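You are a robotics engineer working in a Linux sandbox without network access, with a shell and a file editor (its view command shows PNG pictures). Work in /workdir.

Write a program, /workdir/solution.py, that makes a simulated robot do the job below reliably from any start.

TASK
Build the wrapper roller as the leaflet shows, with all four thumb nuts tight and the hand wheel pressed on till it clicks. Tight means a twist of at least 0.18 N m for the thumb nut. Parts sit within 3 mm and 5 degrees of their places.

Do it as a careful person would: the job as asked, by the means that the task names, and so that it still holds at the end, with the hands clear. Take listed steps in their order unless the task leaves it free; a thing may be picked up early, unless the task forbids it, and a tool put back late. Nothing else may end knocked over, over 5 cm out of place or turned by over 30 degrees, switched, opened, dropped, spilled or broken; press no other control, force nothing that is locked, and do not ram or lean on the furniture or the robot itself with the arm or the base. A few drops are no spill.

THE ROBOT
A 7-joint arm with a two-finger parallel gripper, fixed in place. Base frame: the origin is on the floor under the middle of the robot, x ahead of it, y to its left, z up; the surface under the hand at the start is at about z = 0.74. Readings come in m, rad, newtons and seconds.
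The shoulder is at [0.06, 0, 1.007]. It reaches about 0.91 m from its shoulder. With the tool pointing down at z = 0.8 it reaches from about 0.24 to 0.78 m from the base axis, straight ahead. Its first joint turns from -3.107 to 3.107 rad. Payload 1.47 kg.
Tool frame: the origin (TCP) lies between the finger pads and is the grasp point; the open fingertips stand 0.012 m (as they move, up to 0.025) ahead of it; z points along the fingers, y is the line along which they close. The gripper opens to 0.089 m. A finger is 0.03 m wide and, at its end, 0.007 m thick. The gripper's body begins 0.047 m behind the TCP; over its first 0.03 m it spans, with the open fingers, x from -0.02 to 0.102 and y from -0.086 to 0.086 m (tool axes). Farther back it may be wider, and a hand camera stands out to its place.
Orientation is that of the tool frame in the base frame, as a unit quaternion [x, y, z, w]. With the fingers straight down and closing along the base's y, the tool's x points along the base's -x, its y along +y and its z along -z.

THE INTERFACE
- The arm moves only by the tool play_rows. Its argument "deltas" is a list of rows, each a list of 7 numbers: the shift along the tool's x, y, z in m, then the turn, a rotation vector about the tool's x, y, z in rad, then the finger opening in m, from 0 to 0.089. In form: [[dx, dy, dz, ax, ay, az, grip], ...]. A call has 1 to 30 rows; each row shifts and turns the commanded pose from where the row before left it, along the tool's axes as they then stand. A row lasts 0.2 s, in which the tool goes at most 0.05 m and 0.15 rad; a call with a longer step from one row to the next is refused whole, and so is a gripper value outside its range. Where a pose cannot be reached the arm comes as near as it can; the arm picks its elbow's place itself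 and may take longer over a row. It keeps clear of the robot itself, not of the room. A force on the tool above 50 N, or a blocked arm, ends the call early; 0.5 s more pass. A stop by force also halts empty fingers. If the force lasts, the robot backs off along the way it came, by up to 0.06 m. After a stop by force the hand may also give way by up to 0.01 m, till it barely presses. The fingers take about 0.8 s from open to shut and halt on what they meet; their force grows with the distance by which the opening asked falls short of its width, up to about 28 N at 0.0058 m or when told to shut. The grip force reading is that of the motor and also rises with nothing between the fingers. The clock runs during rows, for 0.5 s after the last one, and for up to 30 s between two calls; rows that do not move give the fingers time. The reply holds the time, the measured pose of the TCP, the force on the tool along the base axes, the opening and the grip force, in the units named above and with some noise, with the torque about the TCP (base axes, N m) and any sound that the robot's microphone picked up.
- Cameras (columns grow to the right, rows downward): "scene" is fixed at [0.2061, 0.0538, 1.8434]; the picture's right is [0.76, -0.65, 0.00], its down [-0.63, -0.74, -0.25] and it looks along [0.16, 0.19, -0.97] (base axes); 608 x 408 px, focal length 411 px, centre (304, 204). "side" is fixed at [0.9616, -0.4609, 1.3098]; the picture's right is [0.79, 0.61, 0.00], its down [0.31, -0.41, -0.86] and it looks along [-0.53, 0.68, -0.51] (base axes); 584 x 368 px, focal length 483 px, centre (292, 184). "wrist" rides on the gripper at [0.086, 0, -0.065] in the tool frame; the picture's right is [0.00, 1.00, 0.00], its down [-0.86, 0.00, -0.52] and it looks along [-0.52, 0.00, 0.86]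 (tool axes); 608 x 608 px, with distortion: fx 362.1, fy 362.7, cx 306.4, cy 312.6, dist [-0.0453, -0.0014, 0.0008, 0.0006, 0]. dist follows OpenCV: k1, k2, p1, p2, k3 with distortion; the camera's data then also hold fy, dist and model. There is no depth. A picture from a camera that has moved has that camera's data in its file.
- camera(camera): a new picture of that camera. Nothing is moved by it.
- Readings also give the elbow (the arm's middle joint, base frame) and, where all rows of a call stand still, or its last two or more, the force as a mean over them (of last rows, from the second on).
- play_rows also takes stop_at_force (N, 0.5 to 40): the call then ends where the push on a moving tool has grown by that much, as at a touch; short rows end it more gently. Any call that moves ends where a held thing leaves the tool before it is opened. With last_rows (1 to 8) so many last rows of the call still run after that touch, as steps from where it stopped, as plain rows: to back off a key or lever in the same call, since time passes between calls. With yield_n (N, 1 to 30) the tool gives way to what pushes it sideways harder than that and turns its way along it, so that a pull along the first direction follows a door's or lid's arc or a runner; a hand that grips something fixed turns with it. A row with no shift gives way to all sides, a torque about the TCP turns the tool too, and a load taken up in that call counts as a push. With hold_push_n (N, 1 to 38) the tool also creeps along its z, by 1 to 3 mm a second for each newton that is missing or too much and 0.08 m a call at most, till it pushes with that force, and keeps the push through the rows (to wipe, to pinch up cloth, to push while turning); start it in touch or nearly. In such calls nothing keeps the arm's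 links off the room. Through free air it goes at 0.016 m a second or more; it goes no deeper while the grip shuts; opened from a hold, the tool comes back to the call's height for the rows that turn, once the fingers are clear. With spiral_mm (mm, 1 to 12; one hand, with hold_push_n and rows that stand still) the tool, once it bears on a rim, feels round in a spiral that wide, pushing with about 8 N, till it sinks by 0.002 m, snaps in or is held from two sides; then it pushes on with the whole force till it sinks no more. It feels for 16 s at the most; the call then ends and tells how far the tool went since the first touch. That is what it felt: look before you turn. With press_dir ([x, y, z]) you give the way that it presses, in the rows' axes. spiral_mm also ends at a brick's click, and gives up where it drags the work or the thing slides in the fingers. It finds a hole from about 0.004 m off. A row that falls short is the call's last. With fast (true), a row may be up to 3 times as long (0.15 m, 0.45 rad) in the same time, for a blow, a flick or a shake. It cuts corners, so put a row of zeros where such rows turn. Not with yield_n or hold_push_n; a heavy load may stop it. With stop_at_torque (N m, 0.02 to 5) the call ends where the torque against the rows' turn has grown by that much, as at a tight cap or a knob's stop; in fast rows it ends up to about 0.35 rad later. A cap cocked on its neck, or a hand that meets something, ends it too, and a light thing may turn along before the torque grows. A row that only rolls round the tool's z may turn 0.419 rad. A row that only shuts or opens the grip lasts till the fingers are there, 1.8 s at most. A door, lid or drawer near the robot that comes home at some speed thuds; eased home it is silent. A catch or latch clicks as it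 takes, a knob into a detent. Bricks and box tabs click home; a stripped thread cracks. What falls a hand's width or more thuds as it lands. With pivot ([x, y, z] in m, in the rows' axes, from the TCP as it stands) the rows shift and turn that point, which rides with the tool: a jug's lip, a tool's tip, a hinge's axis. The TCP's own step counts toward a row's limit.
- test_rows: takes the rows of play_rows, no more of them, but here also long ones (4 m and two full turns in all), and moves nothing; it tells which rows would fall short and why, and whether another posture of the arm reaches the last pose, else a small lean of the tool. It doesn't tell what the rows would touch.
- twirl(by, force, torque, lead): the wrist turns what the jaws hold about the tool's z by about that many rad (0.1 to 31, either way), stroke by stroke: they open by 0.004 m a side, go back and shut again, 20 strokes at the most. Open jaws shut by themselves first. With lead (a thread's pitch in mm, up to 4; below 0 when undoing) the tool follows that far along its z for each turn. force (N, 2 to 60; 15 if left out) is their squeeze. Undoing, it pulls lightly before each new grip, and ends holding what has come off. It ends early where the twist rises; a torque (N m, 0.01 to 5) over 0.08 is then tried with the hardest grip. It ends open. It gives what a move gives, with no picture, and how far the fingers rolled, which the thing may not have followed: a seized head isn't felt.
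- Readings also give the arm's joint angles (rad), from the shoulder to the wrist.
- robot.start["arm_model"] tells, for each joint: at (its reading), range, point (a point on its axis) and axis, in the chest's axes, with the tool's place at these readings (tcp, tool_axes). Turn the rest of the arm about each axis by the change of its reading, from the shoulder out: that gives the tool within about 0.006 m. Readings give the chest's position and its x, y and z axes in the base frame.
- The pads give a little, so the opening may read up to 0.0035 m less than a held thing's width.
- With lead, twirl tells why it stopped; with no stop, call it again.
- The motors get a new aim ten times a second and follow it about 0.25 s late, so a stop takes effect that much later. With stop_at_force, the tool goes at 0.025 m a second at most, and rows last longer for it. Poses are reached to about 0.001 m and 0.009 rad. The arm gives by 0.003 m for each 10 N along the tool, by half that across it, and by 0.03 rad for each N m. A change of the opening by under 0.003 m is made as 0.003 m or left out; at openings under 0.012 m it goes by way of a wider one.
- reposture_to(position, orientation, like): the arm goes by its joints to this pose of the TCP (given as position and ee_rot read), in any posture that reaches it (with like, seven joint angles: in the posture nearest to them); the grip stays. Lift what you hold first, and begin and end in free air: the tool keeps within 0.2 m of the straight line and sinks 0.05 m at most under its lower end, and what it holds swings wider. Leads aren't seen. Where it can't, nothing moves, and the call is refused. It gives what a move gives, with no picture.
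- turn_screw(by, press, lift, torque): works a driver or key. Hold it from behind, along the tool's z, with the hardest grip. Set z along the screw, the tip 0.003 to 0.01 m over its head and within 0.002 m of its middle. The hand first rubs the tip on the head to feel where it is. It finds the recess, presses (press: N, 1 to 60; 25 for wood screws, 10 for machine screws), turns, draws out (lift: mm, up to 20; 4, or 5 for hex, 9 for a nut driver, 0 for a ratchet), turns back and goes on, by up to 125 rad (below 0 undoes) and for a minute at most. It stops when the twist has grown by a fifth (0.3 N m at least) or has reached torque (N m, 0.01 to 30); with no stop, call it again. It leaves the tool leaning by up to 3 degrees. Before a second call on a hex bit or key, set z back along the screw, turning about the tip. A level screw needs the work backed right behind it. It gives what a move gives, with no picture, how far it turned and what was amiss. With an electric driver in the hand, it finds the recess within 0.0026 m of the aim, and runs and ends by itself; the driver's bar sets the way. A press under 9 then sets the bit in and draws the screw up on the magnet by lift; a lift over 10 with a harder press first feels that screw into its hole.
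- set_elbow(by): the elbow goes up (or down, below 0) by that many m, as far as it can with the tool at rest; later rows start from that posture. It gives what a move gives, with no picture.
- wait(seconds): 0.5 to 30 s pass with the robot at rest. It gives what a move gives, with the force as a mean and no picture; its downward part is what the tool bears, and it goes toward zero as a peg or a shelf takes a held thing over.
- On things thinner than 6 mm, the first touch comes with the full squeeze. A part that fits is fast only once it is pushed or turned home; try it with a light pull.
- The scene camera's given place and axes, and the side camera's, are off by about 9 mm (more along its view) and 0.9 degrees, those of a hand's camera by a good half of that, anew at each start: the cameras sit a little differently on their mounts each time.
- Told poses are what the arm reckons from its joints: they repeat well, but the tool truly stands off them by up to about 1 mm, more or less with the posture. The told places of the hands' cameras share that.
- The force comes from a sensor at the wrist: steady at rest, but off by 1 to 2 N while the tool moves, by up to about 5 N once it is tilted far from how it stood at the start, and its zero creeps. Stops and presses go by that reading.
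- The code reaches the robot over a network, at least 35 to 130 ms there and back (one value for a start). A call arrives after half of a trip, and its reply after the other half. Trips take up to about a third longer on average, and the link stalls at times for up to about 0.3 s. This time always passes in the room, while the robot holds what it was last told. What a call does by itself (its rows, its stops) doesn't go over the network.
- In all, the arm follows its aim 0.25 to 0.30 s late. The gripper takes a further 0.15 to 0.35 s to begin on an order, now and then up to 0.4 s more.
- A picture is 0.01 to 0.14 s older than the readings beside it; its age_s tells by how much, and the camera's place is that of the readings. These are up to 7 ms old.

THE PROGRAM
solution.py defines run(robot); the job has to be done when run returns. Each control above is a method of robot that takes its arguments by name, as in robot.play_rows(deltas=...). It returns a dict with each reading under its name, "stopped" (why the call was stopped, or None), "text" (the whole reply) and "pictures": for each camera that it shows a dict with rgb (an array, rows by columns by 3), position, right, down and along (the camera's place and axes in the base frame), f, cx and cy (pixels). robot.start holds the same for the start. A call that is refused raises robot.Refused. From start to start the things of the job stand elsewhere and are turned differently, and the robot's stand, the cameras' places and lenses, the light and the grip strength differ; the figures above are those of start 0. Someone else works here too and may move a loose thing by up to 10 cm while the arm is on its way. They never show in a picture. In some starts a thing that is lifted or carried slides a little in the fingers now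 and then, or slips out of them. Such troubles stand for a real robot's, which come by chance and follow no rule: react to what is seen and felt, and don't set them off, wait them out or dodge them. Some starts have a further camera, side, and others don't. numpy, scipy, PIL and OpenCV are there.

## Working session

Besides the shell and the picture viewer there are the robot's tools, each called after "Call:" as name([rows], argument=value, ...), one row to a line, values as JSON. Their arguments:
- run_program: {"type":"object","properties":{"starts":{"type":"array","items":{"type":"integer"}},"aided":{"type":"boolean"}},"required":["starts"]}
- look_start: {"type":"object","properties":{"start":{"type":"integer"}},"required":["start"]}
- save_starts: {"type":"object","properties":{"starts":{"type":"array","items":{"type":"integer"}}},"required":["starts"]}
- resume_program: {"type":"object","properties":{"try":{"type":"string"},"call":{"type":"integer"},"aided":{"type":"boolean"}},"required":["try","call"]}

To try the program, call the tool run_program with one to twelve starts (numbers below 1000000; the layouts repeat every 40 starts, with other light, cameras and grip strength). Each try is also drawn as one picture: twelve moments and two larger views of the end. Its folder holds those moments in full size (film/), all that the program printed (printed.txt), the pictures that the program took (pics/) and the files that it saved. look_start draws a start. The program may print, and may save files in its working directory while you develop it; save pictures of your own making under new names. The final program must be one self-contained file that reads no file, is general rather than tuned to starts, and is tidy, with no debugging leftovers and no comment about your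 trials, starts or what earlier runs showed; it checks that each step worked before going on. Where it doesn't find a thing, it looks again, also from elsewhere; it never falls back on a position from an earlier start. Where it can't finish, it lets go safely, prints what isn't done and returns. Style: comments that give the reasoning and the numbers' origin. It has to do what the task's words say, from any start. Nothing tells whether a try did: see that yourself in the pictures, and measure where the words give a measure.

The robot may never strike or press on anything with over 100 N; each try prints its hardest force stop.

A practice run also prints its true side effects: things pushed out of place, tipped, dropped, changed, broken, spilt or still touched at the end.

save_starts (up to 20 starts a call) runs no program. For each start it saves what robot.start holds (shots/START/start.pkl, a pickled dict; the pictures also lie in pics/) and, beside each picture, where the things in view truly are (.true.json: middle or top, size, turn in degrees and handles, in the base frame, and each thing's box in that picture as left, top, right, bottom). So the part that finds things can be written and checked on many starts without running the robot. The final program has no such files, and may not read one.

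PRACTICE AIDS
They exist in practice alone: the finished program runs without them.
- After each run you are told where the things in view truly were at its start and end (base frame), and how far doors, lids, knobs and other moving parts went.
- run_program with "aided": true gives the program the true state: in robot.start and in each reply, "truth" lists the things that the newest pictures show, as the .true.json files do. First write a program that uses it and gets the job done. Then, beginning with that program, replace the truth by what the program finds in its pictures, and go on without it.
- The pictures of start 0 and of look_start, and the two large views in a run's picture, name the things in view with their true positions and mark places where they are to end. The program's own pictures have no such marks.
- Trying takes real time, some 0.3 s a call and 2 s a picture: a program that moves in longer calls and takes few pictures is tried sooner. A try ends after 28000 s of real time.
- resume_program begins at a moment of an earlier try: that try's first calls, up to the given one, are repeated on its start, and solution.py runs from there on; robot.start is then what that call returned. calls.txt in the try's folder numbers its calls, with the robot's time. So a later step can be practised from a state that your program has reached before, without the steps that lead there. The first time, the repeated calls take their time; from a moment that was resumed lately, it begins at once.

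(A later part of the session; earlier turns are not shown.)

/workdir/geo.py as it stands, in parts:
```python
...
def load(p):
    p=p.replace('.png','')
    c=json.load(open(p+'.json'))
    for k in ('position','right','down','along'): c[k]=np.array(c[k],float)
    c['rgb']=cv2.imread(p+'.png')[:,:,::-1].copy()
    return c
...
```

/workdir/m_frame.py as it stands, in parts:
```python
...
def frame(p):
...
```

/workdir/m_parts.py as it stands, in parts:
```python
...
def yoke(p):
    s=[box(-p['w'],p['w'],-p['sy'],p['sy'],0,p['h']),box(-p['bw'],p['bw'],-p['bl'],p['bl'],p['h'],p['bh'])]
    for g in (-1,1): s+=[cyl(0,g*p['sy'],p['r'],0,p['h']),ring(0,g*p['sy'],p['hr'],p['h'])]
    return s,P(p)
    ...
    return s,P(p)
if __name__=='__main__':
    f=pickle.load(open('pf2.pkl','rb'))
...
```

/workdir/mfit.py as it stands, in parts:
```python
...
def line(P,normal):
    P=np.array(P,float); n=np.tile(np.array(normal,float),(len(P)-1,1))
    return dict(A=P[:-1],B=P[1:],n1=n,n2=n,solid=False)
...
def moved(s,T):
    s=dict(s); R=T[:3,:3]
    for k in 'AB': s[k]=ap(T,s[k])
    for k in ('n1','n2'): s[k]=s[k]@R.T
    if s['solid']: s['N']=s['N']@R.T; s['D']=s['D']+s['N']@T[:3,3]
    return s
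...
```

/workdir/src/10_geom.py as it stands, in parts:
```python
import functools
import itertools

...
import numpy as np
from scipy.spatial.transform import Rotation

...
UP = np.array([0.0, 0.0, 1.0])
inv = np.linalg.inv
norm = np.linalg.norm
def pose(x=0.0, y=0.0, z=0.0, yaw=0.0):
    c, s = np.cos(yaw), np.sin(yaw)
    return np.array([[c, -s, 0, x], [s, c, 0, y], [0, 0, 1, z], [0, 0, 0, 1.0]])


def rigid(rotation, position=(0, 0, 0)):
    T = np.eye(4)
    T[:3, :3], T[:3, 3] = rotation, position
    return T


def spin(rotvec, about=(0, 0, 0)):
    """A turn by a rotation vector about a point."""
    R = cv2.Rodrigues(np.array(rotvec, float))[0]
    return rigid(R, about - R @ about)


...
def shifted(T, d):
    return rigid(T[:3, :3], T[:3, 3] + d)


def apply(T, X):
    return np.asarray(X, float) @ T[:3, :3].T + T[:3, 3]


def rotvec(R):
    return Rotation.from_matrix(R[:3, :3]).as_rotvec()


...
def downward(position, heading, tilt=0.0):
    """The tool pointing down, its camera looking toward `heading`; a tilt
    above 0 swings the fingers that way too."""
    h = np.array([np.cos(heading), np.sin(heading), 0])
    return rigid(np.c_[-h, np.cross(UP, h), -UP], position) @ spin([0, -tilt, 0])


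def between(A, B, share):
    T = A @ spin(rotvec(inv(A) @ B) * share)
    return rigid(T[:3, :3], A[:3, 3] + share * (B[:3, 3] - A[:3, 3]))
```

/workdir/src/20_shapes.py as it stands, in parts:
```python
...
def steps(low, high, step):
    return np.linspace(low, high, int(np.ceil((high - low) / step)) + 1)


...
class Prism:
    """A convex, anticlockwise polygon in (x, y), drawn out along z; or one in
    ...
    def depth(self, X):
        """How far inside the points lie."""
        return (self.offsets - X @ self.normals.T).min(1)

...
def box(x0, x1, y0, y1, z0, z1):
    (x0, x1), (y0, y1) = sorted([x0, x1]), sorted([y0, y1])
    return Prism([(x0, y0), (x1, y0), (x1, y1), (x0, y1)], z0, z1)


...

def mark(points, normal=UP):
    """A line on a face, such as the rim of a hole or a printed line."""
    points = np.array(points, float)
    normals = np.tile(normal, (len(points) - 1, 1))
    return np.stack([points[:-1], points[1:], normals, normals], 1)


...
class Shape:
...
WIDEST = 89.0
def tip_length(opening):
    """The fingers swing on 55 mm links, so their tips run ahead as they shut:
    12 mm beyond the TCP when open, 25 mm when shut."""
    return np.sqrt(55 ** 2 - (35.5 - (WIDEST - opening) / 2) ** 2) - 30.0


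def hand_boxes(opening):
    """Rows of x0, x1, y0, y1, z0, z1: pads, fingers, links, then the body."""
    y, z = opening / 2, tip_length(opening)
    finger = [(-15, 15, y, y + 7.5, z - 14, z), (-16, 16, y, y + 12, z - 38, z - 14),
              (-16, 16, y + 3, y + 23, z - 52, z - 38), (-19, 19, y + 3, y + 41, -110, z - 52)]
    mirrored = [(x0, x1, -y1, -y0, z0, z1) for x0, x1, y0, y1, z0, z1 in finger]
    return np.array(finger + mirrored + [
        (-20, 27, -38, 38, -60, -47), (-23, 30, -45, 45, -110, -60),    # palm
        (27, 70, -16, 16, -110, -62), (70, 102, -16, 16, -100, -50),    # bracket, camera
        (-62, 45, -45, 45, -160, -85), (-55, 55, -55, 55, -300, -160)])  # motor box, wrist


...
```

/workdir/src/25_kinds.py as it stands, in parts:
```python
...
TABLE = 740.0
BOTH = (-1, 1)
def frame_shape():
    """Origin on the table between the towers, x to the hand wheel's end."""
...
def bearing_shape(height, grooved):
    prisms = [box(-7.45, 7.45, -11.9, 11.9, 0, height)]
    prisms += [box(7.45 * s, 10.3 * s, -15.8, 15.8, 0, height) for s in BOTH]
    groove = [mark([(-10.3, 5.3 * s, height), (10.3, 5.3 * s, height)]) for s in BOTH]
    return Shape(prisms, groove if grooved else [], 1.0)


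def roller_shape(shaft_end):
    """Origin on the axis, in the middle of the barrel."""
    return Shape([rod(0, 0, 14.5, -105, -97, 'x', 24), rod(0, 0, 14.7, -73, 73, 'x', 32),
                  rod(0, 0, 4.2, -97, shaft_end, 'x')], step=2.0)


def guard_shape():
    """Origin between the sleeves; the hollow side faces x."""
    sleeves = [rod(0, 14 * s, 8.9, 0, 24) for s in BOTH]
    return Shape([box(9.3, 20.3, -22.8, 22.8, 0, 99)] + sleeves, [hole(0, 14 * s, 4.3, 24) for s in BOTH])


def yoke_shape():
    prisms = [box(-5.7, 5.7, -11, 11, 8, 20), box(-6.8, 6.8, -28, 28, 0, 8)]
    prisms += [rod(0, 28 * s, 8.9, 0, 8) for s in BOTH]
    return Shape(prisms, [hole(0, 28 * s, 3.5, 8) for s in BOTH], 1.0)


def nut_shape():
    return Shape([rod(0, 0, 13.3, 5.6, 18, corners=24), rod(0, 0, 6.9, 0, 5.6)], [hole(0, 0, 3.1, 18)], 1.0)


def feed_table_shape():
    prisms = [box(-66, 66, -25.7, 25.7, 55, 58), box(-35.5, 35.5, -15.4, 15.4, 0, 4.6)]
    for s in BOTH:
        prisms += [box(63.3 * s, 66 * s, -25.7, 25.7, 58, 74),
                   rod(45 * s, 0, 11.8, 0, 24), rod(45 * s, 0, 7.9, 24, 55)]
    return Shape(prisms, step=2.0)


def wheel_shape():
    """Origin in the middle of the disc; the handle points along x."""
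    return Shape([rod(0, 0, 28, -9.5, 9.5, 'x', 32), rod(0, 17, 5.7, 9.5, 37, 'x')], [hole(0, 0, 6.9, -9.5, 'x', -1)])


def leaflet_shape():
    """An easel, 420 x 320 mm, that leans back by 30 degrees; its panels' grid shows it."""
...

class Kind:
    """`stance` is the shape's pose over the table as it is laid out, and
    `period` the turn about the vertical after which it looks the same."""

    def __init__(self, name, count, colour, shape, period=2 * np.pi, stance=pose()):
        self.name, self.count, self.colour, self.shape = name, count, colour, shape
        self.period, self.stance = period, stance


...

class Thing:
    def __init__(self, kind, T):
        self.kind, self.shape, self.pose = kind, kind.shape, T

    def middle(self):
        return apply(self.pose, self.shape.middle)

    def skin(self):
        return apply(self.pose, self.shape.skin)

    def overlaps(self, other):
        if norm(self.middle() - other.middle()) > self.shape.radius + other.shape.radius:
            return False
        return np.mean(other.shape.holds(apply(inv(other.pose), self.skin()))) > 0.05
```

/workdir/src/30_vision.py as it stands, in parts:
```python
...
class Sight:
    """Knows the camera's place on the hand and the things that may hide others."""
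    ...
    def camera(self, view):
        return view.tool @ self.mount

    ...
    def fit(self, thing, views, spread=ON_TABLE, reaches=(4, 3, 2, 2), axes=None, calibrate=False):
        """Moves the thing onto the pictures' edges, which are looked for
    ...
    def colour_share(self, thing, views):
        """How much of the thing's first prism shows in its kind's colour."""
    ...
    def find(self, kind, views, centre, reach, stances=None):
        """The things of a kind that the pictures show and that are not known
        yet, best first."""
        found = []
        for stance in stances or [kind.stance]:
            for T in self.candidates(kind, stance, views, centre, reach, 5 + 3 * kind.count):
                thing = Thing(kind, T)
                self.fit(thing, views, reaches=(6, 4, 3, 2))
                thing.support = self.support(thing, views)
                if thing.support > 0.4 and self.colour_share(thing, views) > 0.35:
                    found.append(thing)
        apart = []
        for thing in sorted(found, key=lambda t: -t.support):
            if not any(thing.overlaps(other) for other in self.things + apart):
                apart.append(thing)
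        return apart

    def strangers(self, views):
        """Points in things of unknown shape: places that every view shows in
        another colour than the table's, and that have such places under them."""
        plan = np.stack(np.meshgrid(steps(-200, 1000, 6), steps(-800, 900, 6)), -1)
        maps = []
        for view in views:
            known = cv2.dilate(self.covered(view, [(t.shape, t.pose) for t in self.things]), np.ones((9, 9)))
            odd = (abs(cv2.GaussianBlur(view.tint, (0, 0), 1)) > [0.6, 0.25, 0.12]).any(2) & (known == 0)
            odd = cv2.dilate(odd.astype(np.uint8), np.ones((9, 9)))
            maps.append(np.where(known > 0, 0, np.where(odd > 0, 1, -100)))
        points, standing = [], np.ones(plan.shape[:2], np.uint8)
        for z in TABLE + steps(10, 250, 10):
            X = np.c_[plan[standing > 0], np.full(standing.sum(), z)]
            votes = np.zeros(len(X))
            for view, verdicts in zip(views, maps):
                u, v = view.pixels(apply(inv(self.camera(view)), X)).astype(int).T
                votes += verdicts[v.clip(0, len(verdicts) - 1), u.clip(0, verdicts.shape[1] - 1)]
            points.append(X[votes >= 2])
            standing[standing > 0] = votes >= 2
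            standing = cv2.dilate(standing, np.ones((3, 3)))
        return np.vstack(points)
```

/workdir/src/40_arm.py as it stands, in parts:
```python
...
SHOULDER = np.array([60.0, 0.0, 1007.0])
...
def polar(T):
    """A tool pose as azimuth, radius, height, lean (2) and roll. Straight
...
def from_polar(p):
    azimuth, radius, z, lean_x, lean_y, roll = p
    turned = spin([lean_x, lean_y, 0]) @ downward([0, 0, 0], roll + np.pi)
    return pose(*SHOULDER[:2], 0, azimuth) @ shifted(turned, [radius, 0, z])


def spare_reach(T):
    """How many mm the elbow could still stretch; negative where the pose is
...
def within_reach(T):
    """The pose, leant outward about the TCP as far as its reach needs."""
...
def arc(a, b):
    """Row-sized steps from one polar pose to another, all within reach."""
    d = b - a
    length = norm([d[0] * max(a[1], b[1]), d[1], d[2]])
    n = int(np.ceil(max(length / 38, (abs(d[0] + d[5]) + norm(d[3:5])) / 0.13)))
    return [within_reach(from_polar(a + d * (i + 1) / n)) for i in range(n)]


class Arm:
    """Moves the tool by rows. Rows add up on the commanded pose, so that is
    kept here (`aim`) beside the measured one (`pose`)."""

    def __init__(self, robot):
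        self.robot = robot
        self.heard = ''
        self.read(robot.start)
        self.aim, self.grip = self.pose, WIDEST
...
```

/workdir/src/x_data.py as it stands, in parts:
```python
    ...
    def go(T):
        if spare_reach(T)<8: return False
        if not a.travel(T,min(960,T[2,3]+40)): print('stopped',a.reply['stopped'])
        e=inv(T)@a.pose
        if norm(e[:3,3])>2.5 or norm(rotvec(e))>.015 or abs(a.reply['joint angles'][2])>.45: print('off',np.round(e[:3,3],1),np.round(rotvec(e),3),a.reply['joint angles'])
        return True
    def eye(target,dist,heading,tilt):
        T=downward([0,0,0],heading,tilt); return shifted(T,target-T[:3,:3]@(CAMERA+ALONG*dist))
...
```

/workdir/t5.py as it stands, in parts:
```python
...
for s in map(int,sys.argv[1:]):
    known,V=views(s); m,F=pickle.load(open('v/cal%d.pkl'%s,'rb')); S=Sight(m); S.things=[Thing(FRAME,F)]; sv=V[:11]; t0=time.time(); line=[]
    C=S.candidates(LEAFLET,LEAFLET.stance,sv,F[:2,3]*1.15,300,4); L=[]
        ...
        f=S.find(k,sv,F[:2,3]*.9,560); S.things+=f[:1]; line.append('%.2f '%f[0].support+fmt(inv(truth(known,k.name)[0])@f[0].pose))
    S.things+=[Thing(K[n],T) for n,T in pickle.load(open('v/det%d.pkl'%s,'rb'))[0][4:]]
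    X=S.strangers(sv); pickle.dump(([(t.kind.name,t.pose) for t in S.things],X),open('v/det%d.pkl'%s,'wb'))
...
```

View /workdir/v/a.png

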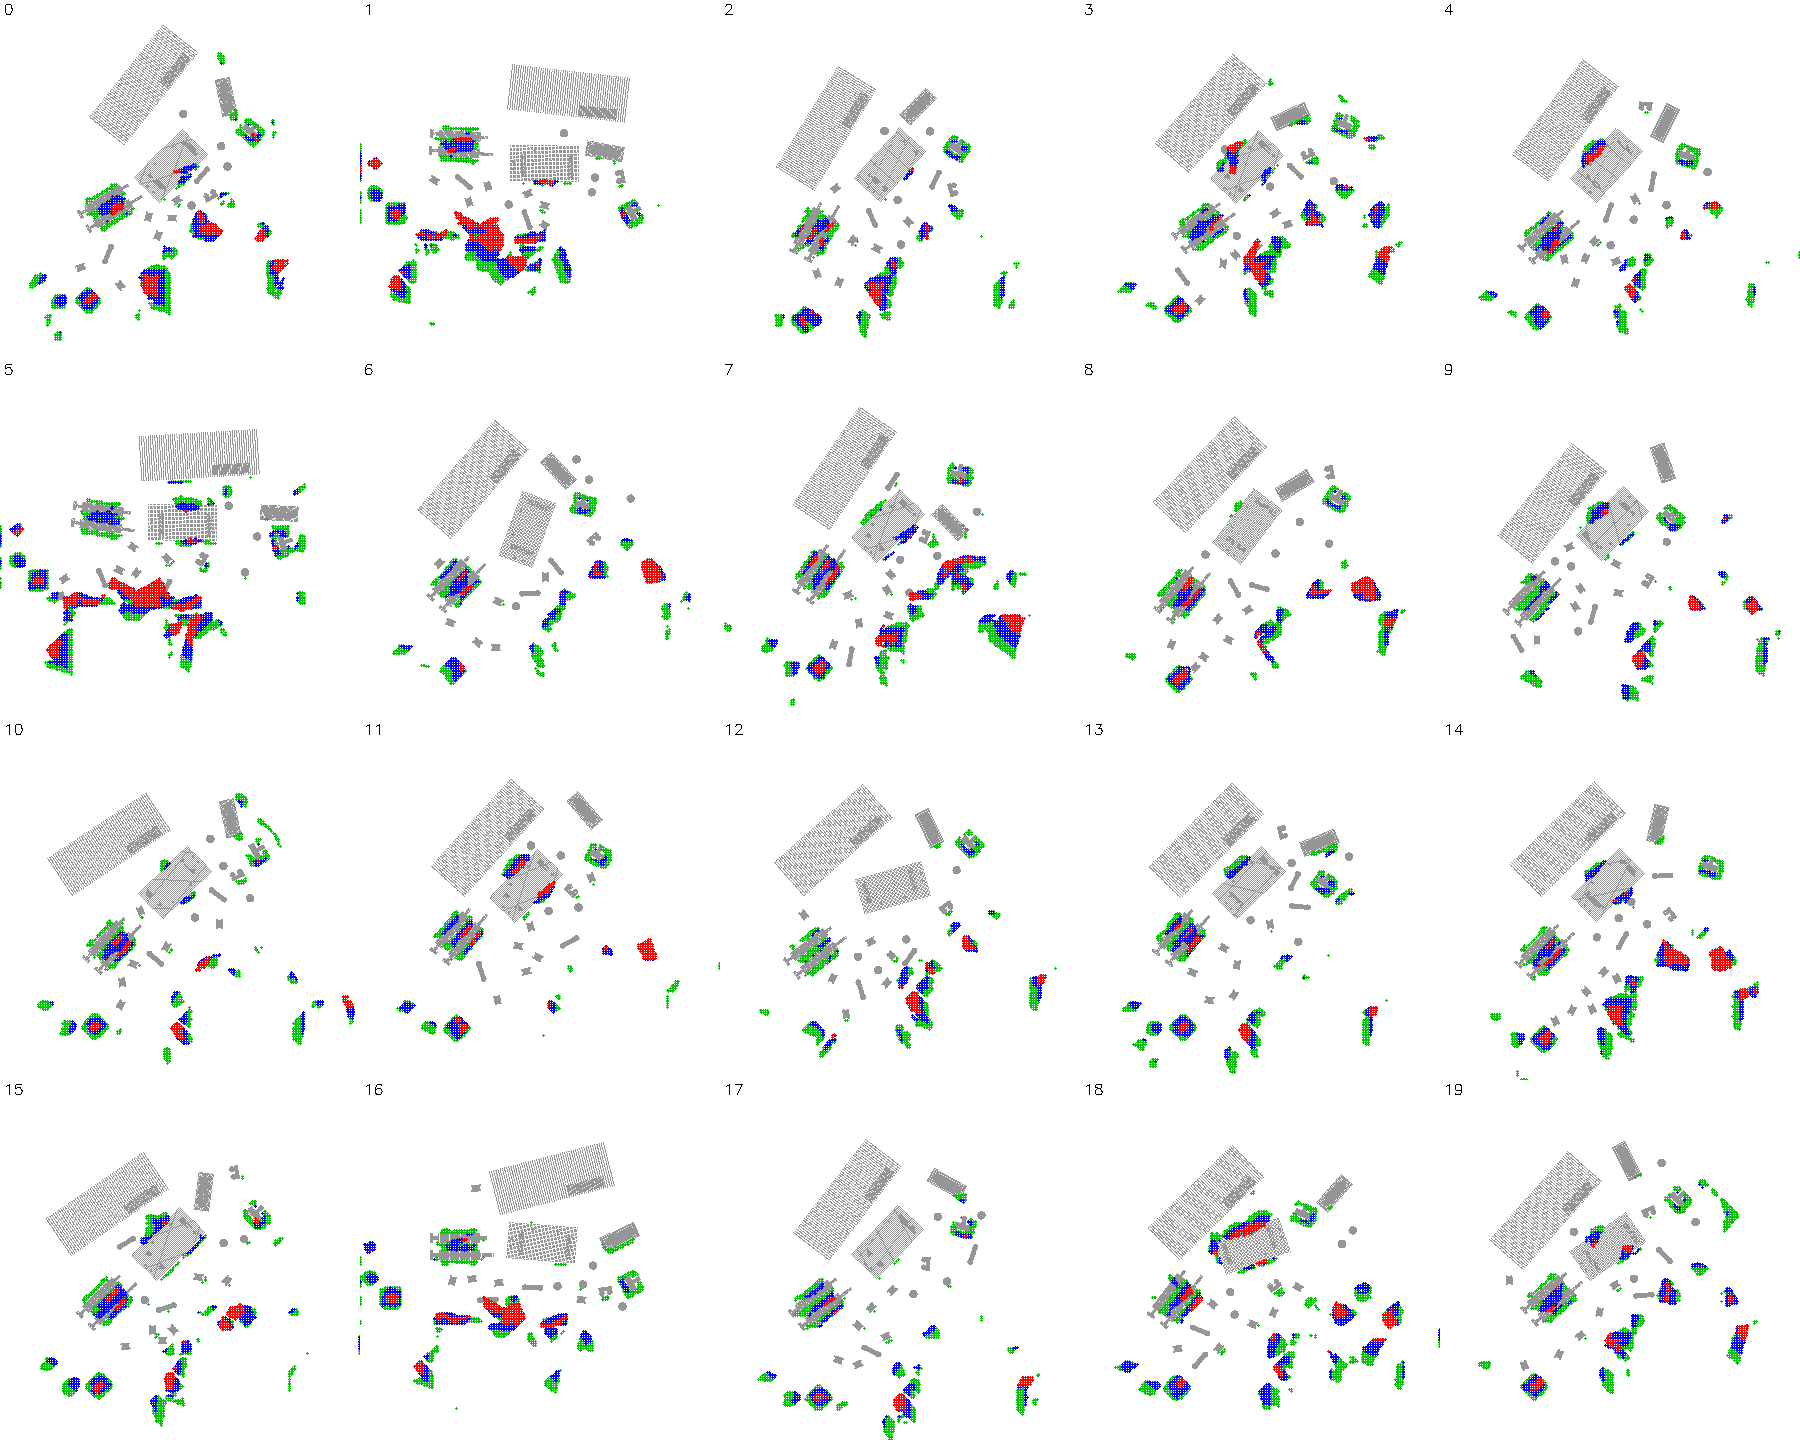

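```bash
cd /workdir && python3 - <<'EOF'
s=open('src/30_vision.py').read()
s=s.replace("self.fit(thing, views, reaches=(6, 4, 3, 2))","self.fit(thing, views, reaches=(10, 8, 6, 4, 3, 2)[2 * (kind.shape.radius < 100):])")
s=s.replace("if thing.support > 0.4 and self.colour_share(thing, views) > 0.35:","if thing.support > 0.4 and self.colour_share(thing, views) > 0.3:")
s=s.replace('''    def strangers(self, views):
        """Points in things of unknown shape: places that every view shows in
        another colour than the table's, and that have such places under them."""
        plan = np.stack(np.meshgrid(steps(-200, 1000, 6), steps(-800, 900, 6)), -1)
''','''    def strangers(self, views, cleared):
        """Points in things of unknown shape: places that every view shows in
        another colour than the table's, and that have such places under them.
        `cleared` is a polygon within which none is looked for."""
        plan = np.stack(np.meshgrid(steps(-300, 1000, 6), steps(-900, 900, 6)), -1)
        outside = cleared.depth(np.c_[plan.reshape(-1, 2), np.zeros(plan.size // 2)]).reshape(plan.shape[:2]) < -10
''')
s=s.replace("points, standing = [], np.ones(plan.shape[:2], np.uint8)","points, standing = [], outside.astype(np.uint8)")
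s=s.replace("standing = cv2.dilate(standing, np.ones((3, 3)))","standing = cv2.dilate(standing, np.ones((3, 3))) * outside")
open('src/30_vision.py','w').write(s)
s=open('src/20_shapes.py').read()
s=s.replace("(-16, 16, y, y + 12, z - 38, z - 14)","(-16, 16, y, y + 11, z - 38, z - 14)")
s=s.replace("(-20, 27, -38, 38, -60, -47), (-23, 30, -45, 45, -110, -60),","(-20, 27, -38, 38, -65, -47), (-23, 30, -45, 45, -110, -65),")
s=s.replace('''def mark(''','''def patch(points):
    """The smallest convex area of the table's plane that holds the points."""
    return Prism(cv2.convexHull(np.float32(points)[:, None, :2].copy())[:, 0], -1e4, 1e4)


def mark(''')
open('src/20_shapes.py','w').write(s)

s=open('src/25_kinds.py').read()
a=s.index("class Kind:"); b=s.index("class Thing:")
s=s[:a]+'''def cradle_shape():
    """A roller's half of the wooden cradle, in the roller's axes."""
    chocks = [box(39 * a, 51 * a, 14 * b, 25 * b, -15, -4) for a in BOTH for b in BOTH]
    return Shape([box(-54, 54, -30, 30, -21, -15)] + chocks)


def rest_shape():
    """The block that the hand wheel stands in, in the wheel's axes."""
    walls = [box(10.5 * s, 30 * s, -35, 35, -32, -14) for s in BOTH]
    return Shape(walls + [box(-10.5, 10.5, 25 * s, 35 * s, -32, -14) for s in BOTH])


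class Hold:
    """A way to hold a part: the pads close on `point` from two sides `width`
    apart, and their tips reach `bite` beyond it. The point sits `ahead` of the
    pads' middle, toward the camera. `tool` is the tool's pose in the part's axes."""

    def __init__(self, point, heading, width, bite, lean, ahead=0.0, cost=0.0):
        self.width, self.cost = width, cost + 0.12 * abs(lean)
        self.point = np.array([ahead, 0, tip_length(width) - bite])
        self.tool = downward(point, np.radians(heading), np.radians(lean)) @ pose(*-self.point)


def holds(point, heading, width, bite, ahead=0.0, cost=0.0, leans=(0, 6, 12, 20, 28, 36, 45)):
    return [Hold(point, heading, width, bite, lean, ahead, cost)
            for lean in sorted({s * lean for lean in leans for s in BOTH})]


def turns(axis, degrees, cost=0.0):
    """Turns after which a part serves just as well, each with its cost."""
    return [(spin(np.radians(d) * np.array(axis)), cost * abs(d)) for d in degrees]


ONE_WAY, BOTH_WAYS = turns(UP, [0]), turns(UP, [0, 180])


class Kind:
    """`stance` is the shape's pose over the table as it is laid out. It goes
    to its seat in a straight line from `entry`, given in the frame's axes."""

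    def __init__(self, name, count, colour, shape, holds=(), entry=None, alike=ONE_WAY, stance=pose(), stand=None):
        self.name, self.count, self.colour, self.shape = name, count, colour, shape
        self.holds, self.entry = sorted(holds, key=lambda h: h.cost), np.array(entry, float)
        self.alike, self.stance, self.stand = alike, stance, stand
        # The turn about the vertical after which it looks the same.
        self.period = 2 * np.pi / sum(S[2, 2] > 0.9999 for S, _ in alike)


def bearing(name, colour, height, grooved, level, ahead, entry):
    """Held across the flanges with the tips 6 mm under `level`: in the slot
    they stay over the roller below. Across the ends it can only be moved."""
    ways = holds([0, 0, level], 90, 20.8, 6, ahead) + holds([0, 0, level], 0, 31.6, 6, cost=2)
    return Kind(name + ' bearing', 2, colour, bearing_shape(height, grooved), ways, entry * UP, BOTH_WAYS)


def roller(name, colour, shaft_end, entry):
    ways = holds([0, 0, 0], 0, 29.6, 9, leans=(0, 6, 12)) + holds([0, 0, 0], 180, 29.6, 9, leans=(0, 6, 12))
    return Kind(name + ' roller', 1, colour, roller_shape(shaft_end), ways, entry * UP,
                turns([1, 0, 0], range(-24, 25, 4), 0.15), pose(z=21), cradle_shape())


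FRAME = Kind('frame', 1, 'red', frame_shape())
LEAFLET = Kind('leaflet', 1, 'red', leaflet_shape())
# Each entry starts 6 mm clear of the posts, studs, pins or gears that the part meets.
# The brass bearing sits so deep that the palm, 3.5 mm off centre, must pass between the studs.
BRASS = bearing('brass', 'yellow', 18, True, 16, 3.5, 84)
WHITE = bearing('white', 'white', 31, True, 23, 0, 66)
BLACK = bearing('black', 'black', 28, False, 23, 0, 35)
DRIVE = roller('drive', 'blue', 120, 71)
UPPER = roller('upper', 'yellow', 98, 40)
GUARD = Kind('gear guard', 1, 'teal', guard_shape(),
             [h for heading in (0, 180) for h in holds([10, 0, 87], heading, 46, 10)]
             + [h for heading in (90, 270) for h in holds([14.8, 0, 87], heading, 11, 10, cost=4)], 95 * UP)
YOKE = Kind('yoke', 2, 'grey', yoke_shape(),
            holds([0, 0, 16], 0, 22, 6) + holds([0, 0, 17], 90, 11.4, 5, cost=3), 26 * UP, BOTH_WAYS)
NUT = Kind('thumb nut', 4, 'black', nut_shape(), holds([0, 0, 13], 0, 26, 6), 12 * UP, turns(UP, range(0, 360, 15)))
FEED = Kind('feed table', 1, 'grey', feed_table_shape(),
            holds([0, 0, 56.5], 0, 52, 7) + holds([30, 0, 56.5], 0, 52, 7, cost=3)
            + holds([64.6, 0, 72], 90, 2.7, 6, cost=6) + holds([64.6, 0, 72], 270, 2.7, 6, cost=6), 26 * UP, BOTH_WAYS)
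WHEEL = Kind('hand wheel', 1, 'black', wheel_shape(),
             [h for heading in (0, 180) for x in (4, 8) for h in holds([x, 0, 0], heading, 55.6, 8, cost=x / 4)],
             [26, 0, 0], turns([1, 0, 0], range(-24, 25, 8), 0.5), pose(z=32.3), rest_shape())
PARTS = [DRIVE, UPPER, FEED, GUARD, WHEEL, YOKE, BRASS, WHITE, BLACK, NUT]

# The leaflet's steps, with each seat in the frame's axes. A nut's seat is
# where its thread begins; 6 turns of 1 mm bring it down onto the yoke.
TOWERS = (-85, 85)
NUT_DOWN = 126.0
STEPS = ([(BRASS, pose(x, 0, 40)) for x in TOWERS] + [(DRIVE, pose(z=57))]
         + [(WHITE, pose(x, 0, 58)) for x in TOWERS] + [(UPPER, pose(z=88))]
         + [(BLACK, pose(x, 0, 89)) for x in TOWERS] + [(GUARD, pose(-120, 0, 14))]
         + [(YOKE, pose(x, 0, 118)) for x in TOWERS]
         + [(NUT, pose(x, 28 * s, NUT_DOWN + 6)) for x in TOWERS for s in BOTH]
         + [(FEED, pose(0, 52.6, 14)), (WHEEL, pose(112, 0, 57))])


'''+s[b:]
s=s.replace('''    def __init__(self, kind, T):
        self.kind, self.shape, self.pose = kind, kind.shape, T
''','''    """Something in the room. `seat` is its pose in the frame once it is built in."""

    def __init__(self, kind, T):
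        self.kind, self.shape, self.pose = kind, kind.shape, T
        self.seat = self.stand = None
''')
open('src/25_kinds.py','w').write(s)
s=open('src/40_arm.py').read()
a=s.index("class Arm:")
s=s[:a]+'''def swing(start, goal, height, radius=1e3):
    """The way between two poses at a height, drawn in to `radius` meanwhile."""
    a, b = polar(start), polar(goal)
    a[2], b[2] = max(a[2], height), max(b[2], height)
    drawn_in = [np.r_[p[0], min(p[1], radius), p[2:]] for p in (a, b)]
    corners = [a] + drawn_in + [b]
    return [within_reach(from_polar(a))] + [T for p, q in zip(corners, corners[1:]) for T in arc(p, q)]


class Setback(Exception):
    """A step did not work; the program looks again and tries anew."""


class Arm:
    """Moves the tool by rows. Rows add up on the commanded pose, so that is
    kept here (`aim`) beside the measured one (`pose`)."""

    def __init__(self, robot):
        self.robot = robot
        self.heard = ''
        self.read(robot.start)
        self.aim, self.grip = self.pose, WIDEST

    def read(self, reply):
        self.reply = reply
        self.pose = rigid(Rotation.from_quat(reply['ee_rot']).as_matrix(), 1e3 * np.array(reply['position']))
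        self.opening = 1e3 * reply['opening']
        self.heard += ''.join(line for line in reply['text'].splitlines() if line.startswith('heard'))

    def play(self, rows, **options):
        """True if the rows ran to their end."""
        self.read(self.robot.play_rows(deltas=np.array(rows, float).tolist(), **options))
        ended = not self.reply['stopped']
        if not ended or 'hold_push_n' in options or norm(self.pose[:3, 3] - self.aim[:3, 3]) > 8:
            self.aim = self.pose
        return ended

    def feel(self, *goals, step=40.0, **options):
        """Straight lines through the goals; False if something stops the tool.
        Rows stay under the 50 mm and 0.15 rad that are allowed."""
        rows, aims, last = [], [], self.aim
        for goal in goals:
            n = int(max(norm(goal[:3, 3] - last[:3, 3]) / step, norm(rotvec(inv(last) @ goal)) / 0.14)) + 1
            for T in [between(last, goal, (i + 1) / n) for i in range(n)]:
                d = inv(last) @ T
                rows.append([*d[:3, 3] / 1e3, *rotvec(d), self.grip / 1e3])
                aims.append(T)
                last = T
        for i in range(0, len(rows), 30):
            self.aim = aims[i:i + 30][-1]
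            if not self.play(rows[i:i + 30], **options):
                return False
        return True

    def move(self, *goals, **options):
        if not self.feel(*goals, **options):
            raise Setback(f"a move was stopped: {self.reply['stopped']}")

    def settle(self, goal):
        """Brings the measured pose onto the goal, which a plain move misses by up to 1 mm."""
        for _ in range(3):
            error = inv(self.pose) @ goal
            if norm(error[:3, 3]) < 0.35 and norm(rotvec(error)) < 0.005:
                break
            self.aim = self.pose
            self.move(goal, stop_at_force=8)
        self.aim = self.pose

    def travel(self, way, goal):
        """Up to the way's start, along it and down to the goal."""
        way = arc(polar(self.aim), polar(way[0])) + way[1:]
        for i in range(0, len(way), 18):
            self.move(*way[i:i + 18])
            self.raise_elbow()
        # A few mrad of error in `aim` grow to mm over a swing; take most of that back.
        self.aim = between(self.aim, self.pose, 0.7)
        self.move(*arc(polar(self.aim), polar(goal))[:-1], goal)

    def raise_elbow(self):
        """Rows let the elbow wander sideways, which eats into the wrist's roll."""
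        q = [float(angle) for angle in self.reply['joint angles']]
        if abs(q[2]) > 0.25:
            q[0], q[2], q[4], q[6] = float(polar(self.aim)[0]), 0.0, 0.0, float(-polar(self.aim)[5])
            with contextlib.suppress(self.robot.Refused):
                self.read(self.robot.reposture_to(
                    position=(self.aim[:3, 3] / 1e3).tolist(), like=q,
                    orientation=Rotation.from_matrix(self.aim[:3, :3]).as_quat().tolist()))

    def fingers(self, opening):
        if min(opening, WIDEST) != self.grip:
            self.grip = min(opening, WIDEST)
            self.play([[0, 0, 0, 0, 0, 0, self.grip / 1e3]])

    def spiral(self, direction):
        """Feels round for the hole while pressing along a direction of the room."""
        self.play([[0, 0, 0, 0, 0, 0, self.grip / 1e3]] * 3, hold_push_n=10, spiral_mm=3,
                  press_dir=(direction @ self.pose[:3, :3]).tolist())

    def twirl(self, angle, torque):
        """Screws down by an angle; True if the twist reached the torque."""
        self.read(self.robot.twirl(by=angle, torque=torque, lead=1.0))
        self.aim, self.grip = self.pose, self.opening
        return 'torque asked' in str(self.reply['stopped'])
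'''
open('src/40_arm.py','w').write(s)
s=open('src/10_geom.py').read()
s=s.replace("import functools\nimport itertools","import contextlib\nimport copy\nimport functools\nimport itertools")
open('src/10_geom.py','w').write(s)
EOF
cat > src/45_plan.py <<'EOF'


# --------------------------------------------------------------------------
# Planning: which hold, which way, which view
# --------------------------------------------------------------------------

AMPLE = 12.0            # more room than this brings nothing
SPARE_REACH = 6.0       # nearer to full stretch the arm gets sluggish
GAPE = 12.0             # the fingers open this much wider than what they take


class Obstacles:
    """Points that the hand keeps away from. Near the things that it works
    on (`close`), whose place is known best, 6 mm less will do."""

    def __init__(self, things, strangers, close=()):
        skins = [t.skin() for t in things]
        self.points = np.vstack(skins + [strangers])
        slack = [6.0 if t in close else -4.0 if t.kind is LEAFLET else 0.0 for t in things]
        self.slack = np.repeat(slack + [3.0], [len(X) for X in skins + [strangers]])

    def room(self, tool, boxes):
        """The least gap between the hand's boxes and anything else."""
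        P = apply(inv(tool), self.points)
        low, high = boxes[:, 0::2], boxes[:, 1::2]
        near = ((P > low.min(0) - 25) & (P < high.max(0) + 25)).all(1)
        gaps = np.maximum(low - P[near, None], P[near, None] - high).max(2).min(1) + self.slack[near]
        lowest = tool[2, 3] + np.minimum(low * tool[2, :3], high * tool[2, :3]).sum(1).min()
        return min(gaps.min(initial=25), 2 * (lowest - TABLE))

    def merit(self, tools, boxes, need):
        """The room at the tightest of some poses; None if it or the reach falls short."""
        least = AMPLE
        if min(map(spare_reach, tools)) < SPARE_REACH:
            return None
        for tool in tools:
            least = min(least, self.room(tool, boxes))
            if least < need:
                return None
        return least


def best(options):
    """Of pairs of merit and choice, the best that has a merit; else None."""
    return max((o for o in options if o[0] is not None), key=lambda o: o[0], default=None)


def best_turn(kind, T, hold, way, boxes, obstacles, need):
    """The merit of the best among a part's like poses, and the tool's pose for it."""
    options = []
    for turn, cost in kind.alike:
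        tool = T @ turn @ hold.tool
        merit = obstacles.merit(way(tool), boxes, need)
        if merit is not None:
            # Other things being equal, keep the wrist in the middle of its roll.
            options.append((merit - cost - 0.3 * abs(polar(tool)[5]), tool))
    return best(options)


def pick_way(tool):
    return [tool, shifted(tool, 25 * UP), tool @ pose(z=-35)]


class Plan:
    """Take the thing with the tool at `grasp`, and bring it to `goal`: a pose
    in the frame's axes, or on the table for a stop on the way."""

    def __init__(self, thing, hold, grasp, release, frame=None):
        self.thing, self.hold, self.final = thing, hold, frame is not None
        self.in_hand = inv(grasp) @ thing.pose
        self.goal = (inv(frame) if self.final else np.eye(4)) @ release @ self.in_hand


class Planner:
    def __init__(self, sight):
        self.sight = sight
        self.strangers = np.zeros((0, 3))
        self.patch = None           # where the parts were laid out: surely table

    def obstacles(self, but=None, close=()):
        return Obstacles([t for t in self.sight.things if t is not but], self.strangers, close)

    def grasps(self, thing, need):
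        """For each hold that can take the thing where it lies: merit, hold and tool pose."""
        around = self.obstacles(close=[thing, thing.stand])
        for hold in thing.kind.holds:
            found = best_turn(thing.kind, thing.pose, hold, pick_way, hand_boxes(hold.width + GAPE), around, need)
            if found:
                yield found[0] - hold.cost, hold, found[1]

    def direct(self, thing, frame, seat, need):
        """The best plan that brings the thing to its seat in one go."""
        built = self.obstacles(thing, [t for t in self.sight.things if t.seat is not None])
        entry = frame.pose[:3, :3] @ thing.kind.entry
        options = []
        for merit, hold, grasp in self.grasps(thing, need):
            found = best_turn(thing.kind, frame.pose @ seat, hold,
                              lambda tool: [shifted(tool, share * entry) for share in (0, 0.3, 0.6, 1)],
                              hand_boxes(hold.width + 1), built, 5.5)
            if found:
                options.append((merit + found[0], Plan(thing, hold, grasp, found[1], frame.pose)))
        return (best(options) or [None, None])[1]

    def spots(self, thing, avoid):
        """Free places on the table within easy reach, the roomiest first."""
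        X = np.stack(np.meshgrid(steps(-300, 800, 15), steps(-700, 700, 15), [TABLE]), -1).reshape(-1, 3)
        radius = norm(X[:, :2] - SHOULDER[:2], axis=1)
        X = X[(self.patch.depth(X) > thing.shape.radius - 15) & (radius > 380) & (radius < 660)]
        points = np.vstack([self.obstacles(thing).points, avoid])
        gaps = cKDTree(points[:, :2]).query(X[:, :2])[0] - norm(thing.shape.corners[:, :2], axis=1).max()
        order = np.argsort(norm(X - thing.pose[:3, 3], axis=1) / 30 - gaps.clip(None, 45))
        return X[order[gaps[order] > 5]]

    def relay(self, thing, need, avoid=np.zeros((0, 3))):
        """A plan that sets the thing down upright where it is easy to take."""
        around, upright = self.obstacles(thing), thing.kind.stance
        spots = self.spots(thing, avoid)[:60:4]
        for _, hold, grasp in sorted(self.grasps(thing, need), key=lambda g: -g[0]):
            for spot in spots:
                options = []
                for yaw in steps(0, 2 * np.pi, 0.3)[:-1]:
                    rest = pose(*spot, yaw) @ upright
                    release = rest @ inv(thing.pose) @ grasp
                    again = best_turn(thing.kind, rest, thing.kind.holds[0], pick_way,
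                                      hand_boxes(thing.kind.holds[0].width + GAPE), around, 5)
                    merit = again and around.merit(pick_way(release), hand_boxes(hold.width + GAPE), 5)
                    if merit:
                        options.append((merit + again[0] - abs(polar(release)[5] - polar(grasp)[5]), release))
                    if merit and thing.kind is NUT:
                        break
                if options:
                    return Plan(thing, hold, grasp, best(options)[1])
        return None

    def route(self, start, goal, opening, load=None):
        """The lowest swing that keeps the hand and its load clear of everything."""
        around, boxes = self.obstacles(load), hand_boxes(opening)
        if load:
            corners = apply(inv(start) @ load.pose, load.shape.corners)
            boxes = np.vstack([boxes, np.c_[corners.min(0), corners.max(0)].ravel()])
        options = []
        for height, radius in itertools.product(steps(max(start[2, 3], goal[2, 3]), 1150, 20), (1e3, 560)):
            way = swing(start, goal, height, radius)
            room = min(around.room(between(A, B, share), boxes)
                       for A, B in zip(way, way[1:] + way[-1:]) for share in (0, 0.5))
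            if room > 18:
                return way
            options.append((room - height / 50, way))
        return best(options)[1]

    def eyes(self, target, distance, tilts, headings):
        """Poses within reach and clear of everything from which the camera looks at a point."""
        around, boxes, mount = self.obstacles(), hand_boxes(WIDEST), self.sight.mount
        azimuth = np.arctan2(target[1], target[0] - SHOULDER[0])
        for heading, tilt in itertools.product(np.radians(headings), np.radians(tilts)):
            tool = downward([0, 0, 0], azimuth + heading, tilt)
            tool = shifted(tool, target - apply(tool @ mount, [0, 0, distance]))
            if spare_reach(tool) > 10 and around.room(tool, boxes) > 15:
                yield tool
EOF
sed -i 's/^from scipy.spatial.transform/from scipy.spatial import cKDTree\nfrom scipy.spatial.transform/' src/10_geom.py
cat > t6.py <<'EOF'
from dv import *
K={k.name:k for k in PARTS+[FRAME,LEAFLET]}
def world(s):
    th,_=pickle.load(open('v/det%d.pkl'%s,'rb')); m,F=pickle.load(open('v/cal%d.pkl'%s,'rb')); S=Sight(m); S.things=[Thing(K[n],T) for n,T in th]; S.things[0].seat=pose()
    P=Planner(S); parts=[t for t in S.things if t.kind in PARTS]; P.patch=patch(np.vstack([t.skin() for t in parts]))
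    for t in parts:
        if t.kind.stand: t.stand=Thing(Kind('stand',1,None,t.kind.stand),t.pose); S.things.append(t.stand)
    return S,P
if __name__=='__main__':
  for s in map(int,sys.argv[1:]):
    S,P=world(s); f=S.things[0]; t0=time.time(); out=[]
    if s==17: f.pose=shifted(f.pose,-36*f.pose[:3,1])
    for k,seat in STEPS:
        c=[t for t in S.things if t.kind is k and t.seat is None]
        if not c: continue
        t=c[0]; tag=''
        for hop in range(2):
            p=P.direct(t,f,seat,5) or (hop==0 and P.relay(t,5)) or P.direct(t,f,seat,1.5) or P.relay(t,1.5)
            if not p: tag+='NONE'; break
            tag+='%s%d/%.0f'%('D' if p.final else 'R',k.holds.index(p.hold),np.degrees(np.arccos(-(t.pose@inv(p.in_hand))[2,2].clip(-1,1))))
            if p.final: break
            t.pose=p.goal
        t.seat=seat; t.pose=f.pose@seat; out.append(k.name[:3]+':'+tag.replace('D0/0','.'))
    print(s,'%.0fs'%(time.time()-t0),' '.join(out),flush=True)
EOF
export OMP_NUM_THREADS=1 OPENBLAS_NUM_THREADS=1; (python3 t6.py 0 1 2 3 4 5 6 7 8 9 > v/o1.txt 2>&1 & python3 t6.py 10 11 12 13 14 15 16 17 18 19 > v/o2.txt 2>&1; wait); cat v/o1.txt v/o2.txt
```

```text
Still running in the background as job /tmp/bash_jobs.1000/64a645c59a97 (pid 3577).
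```

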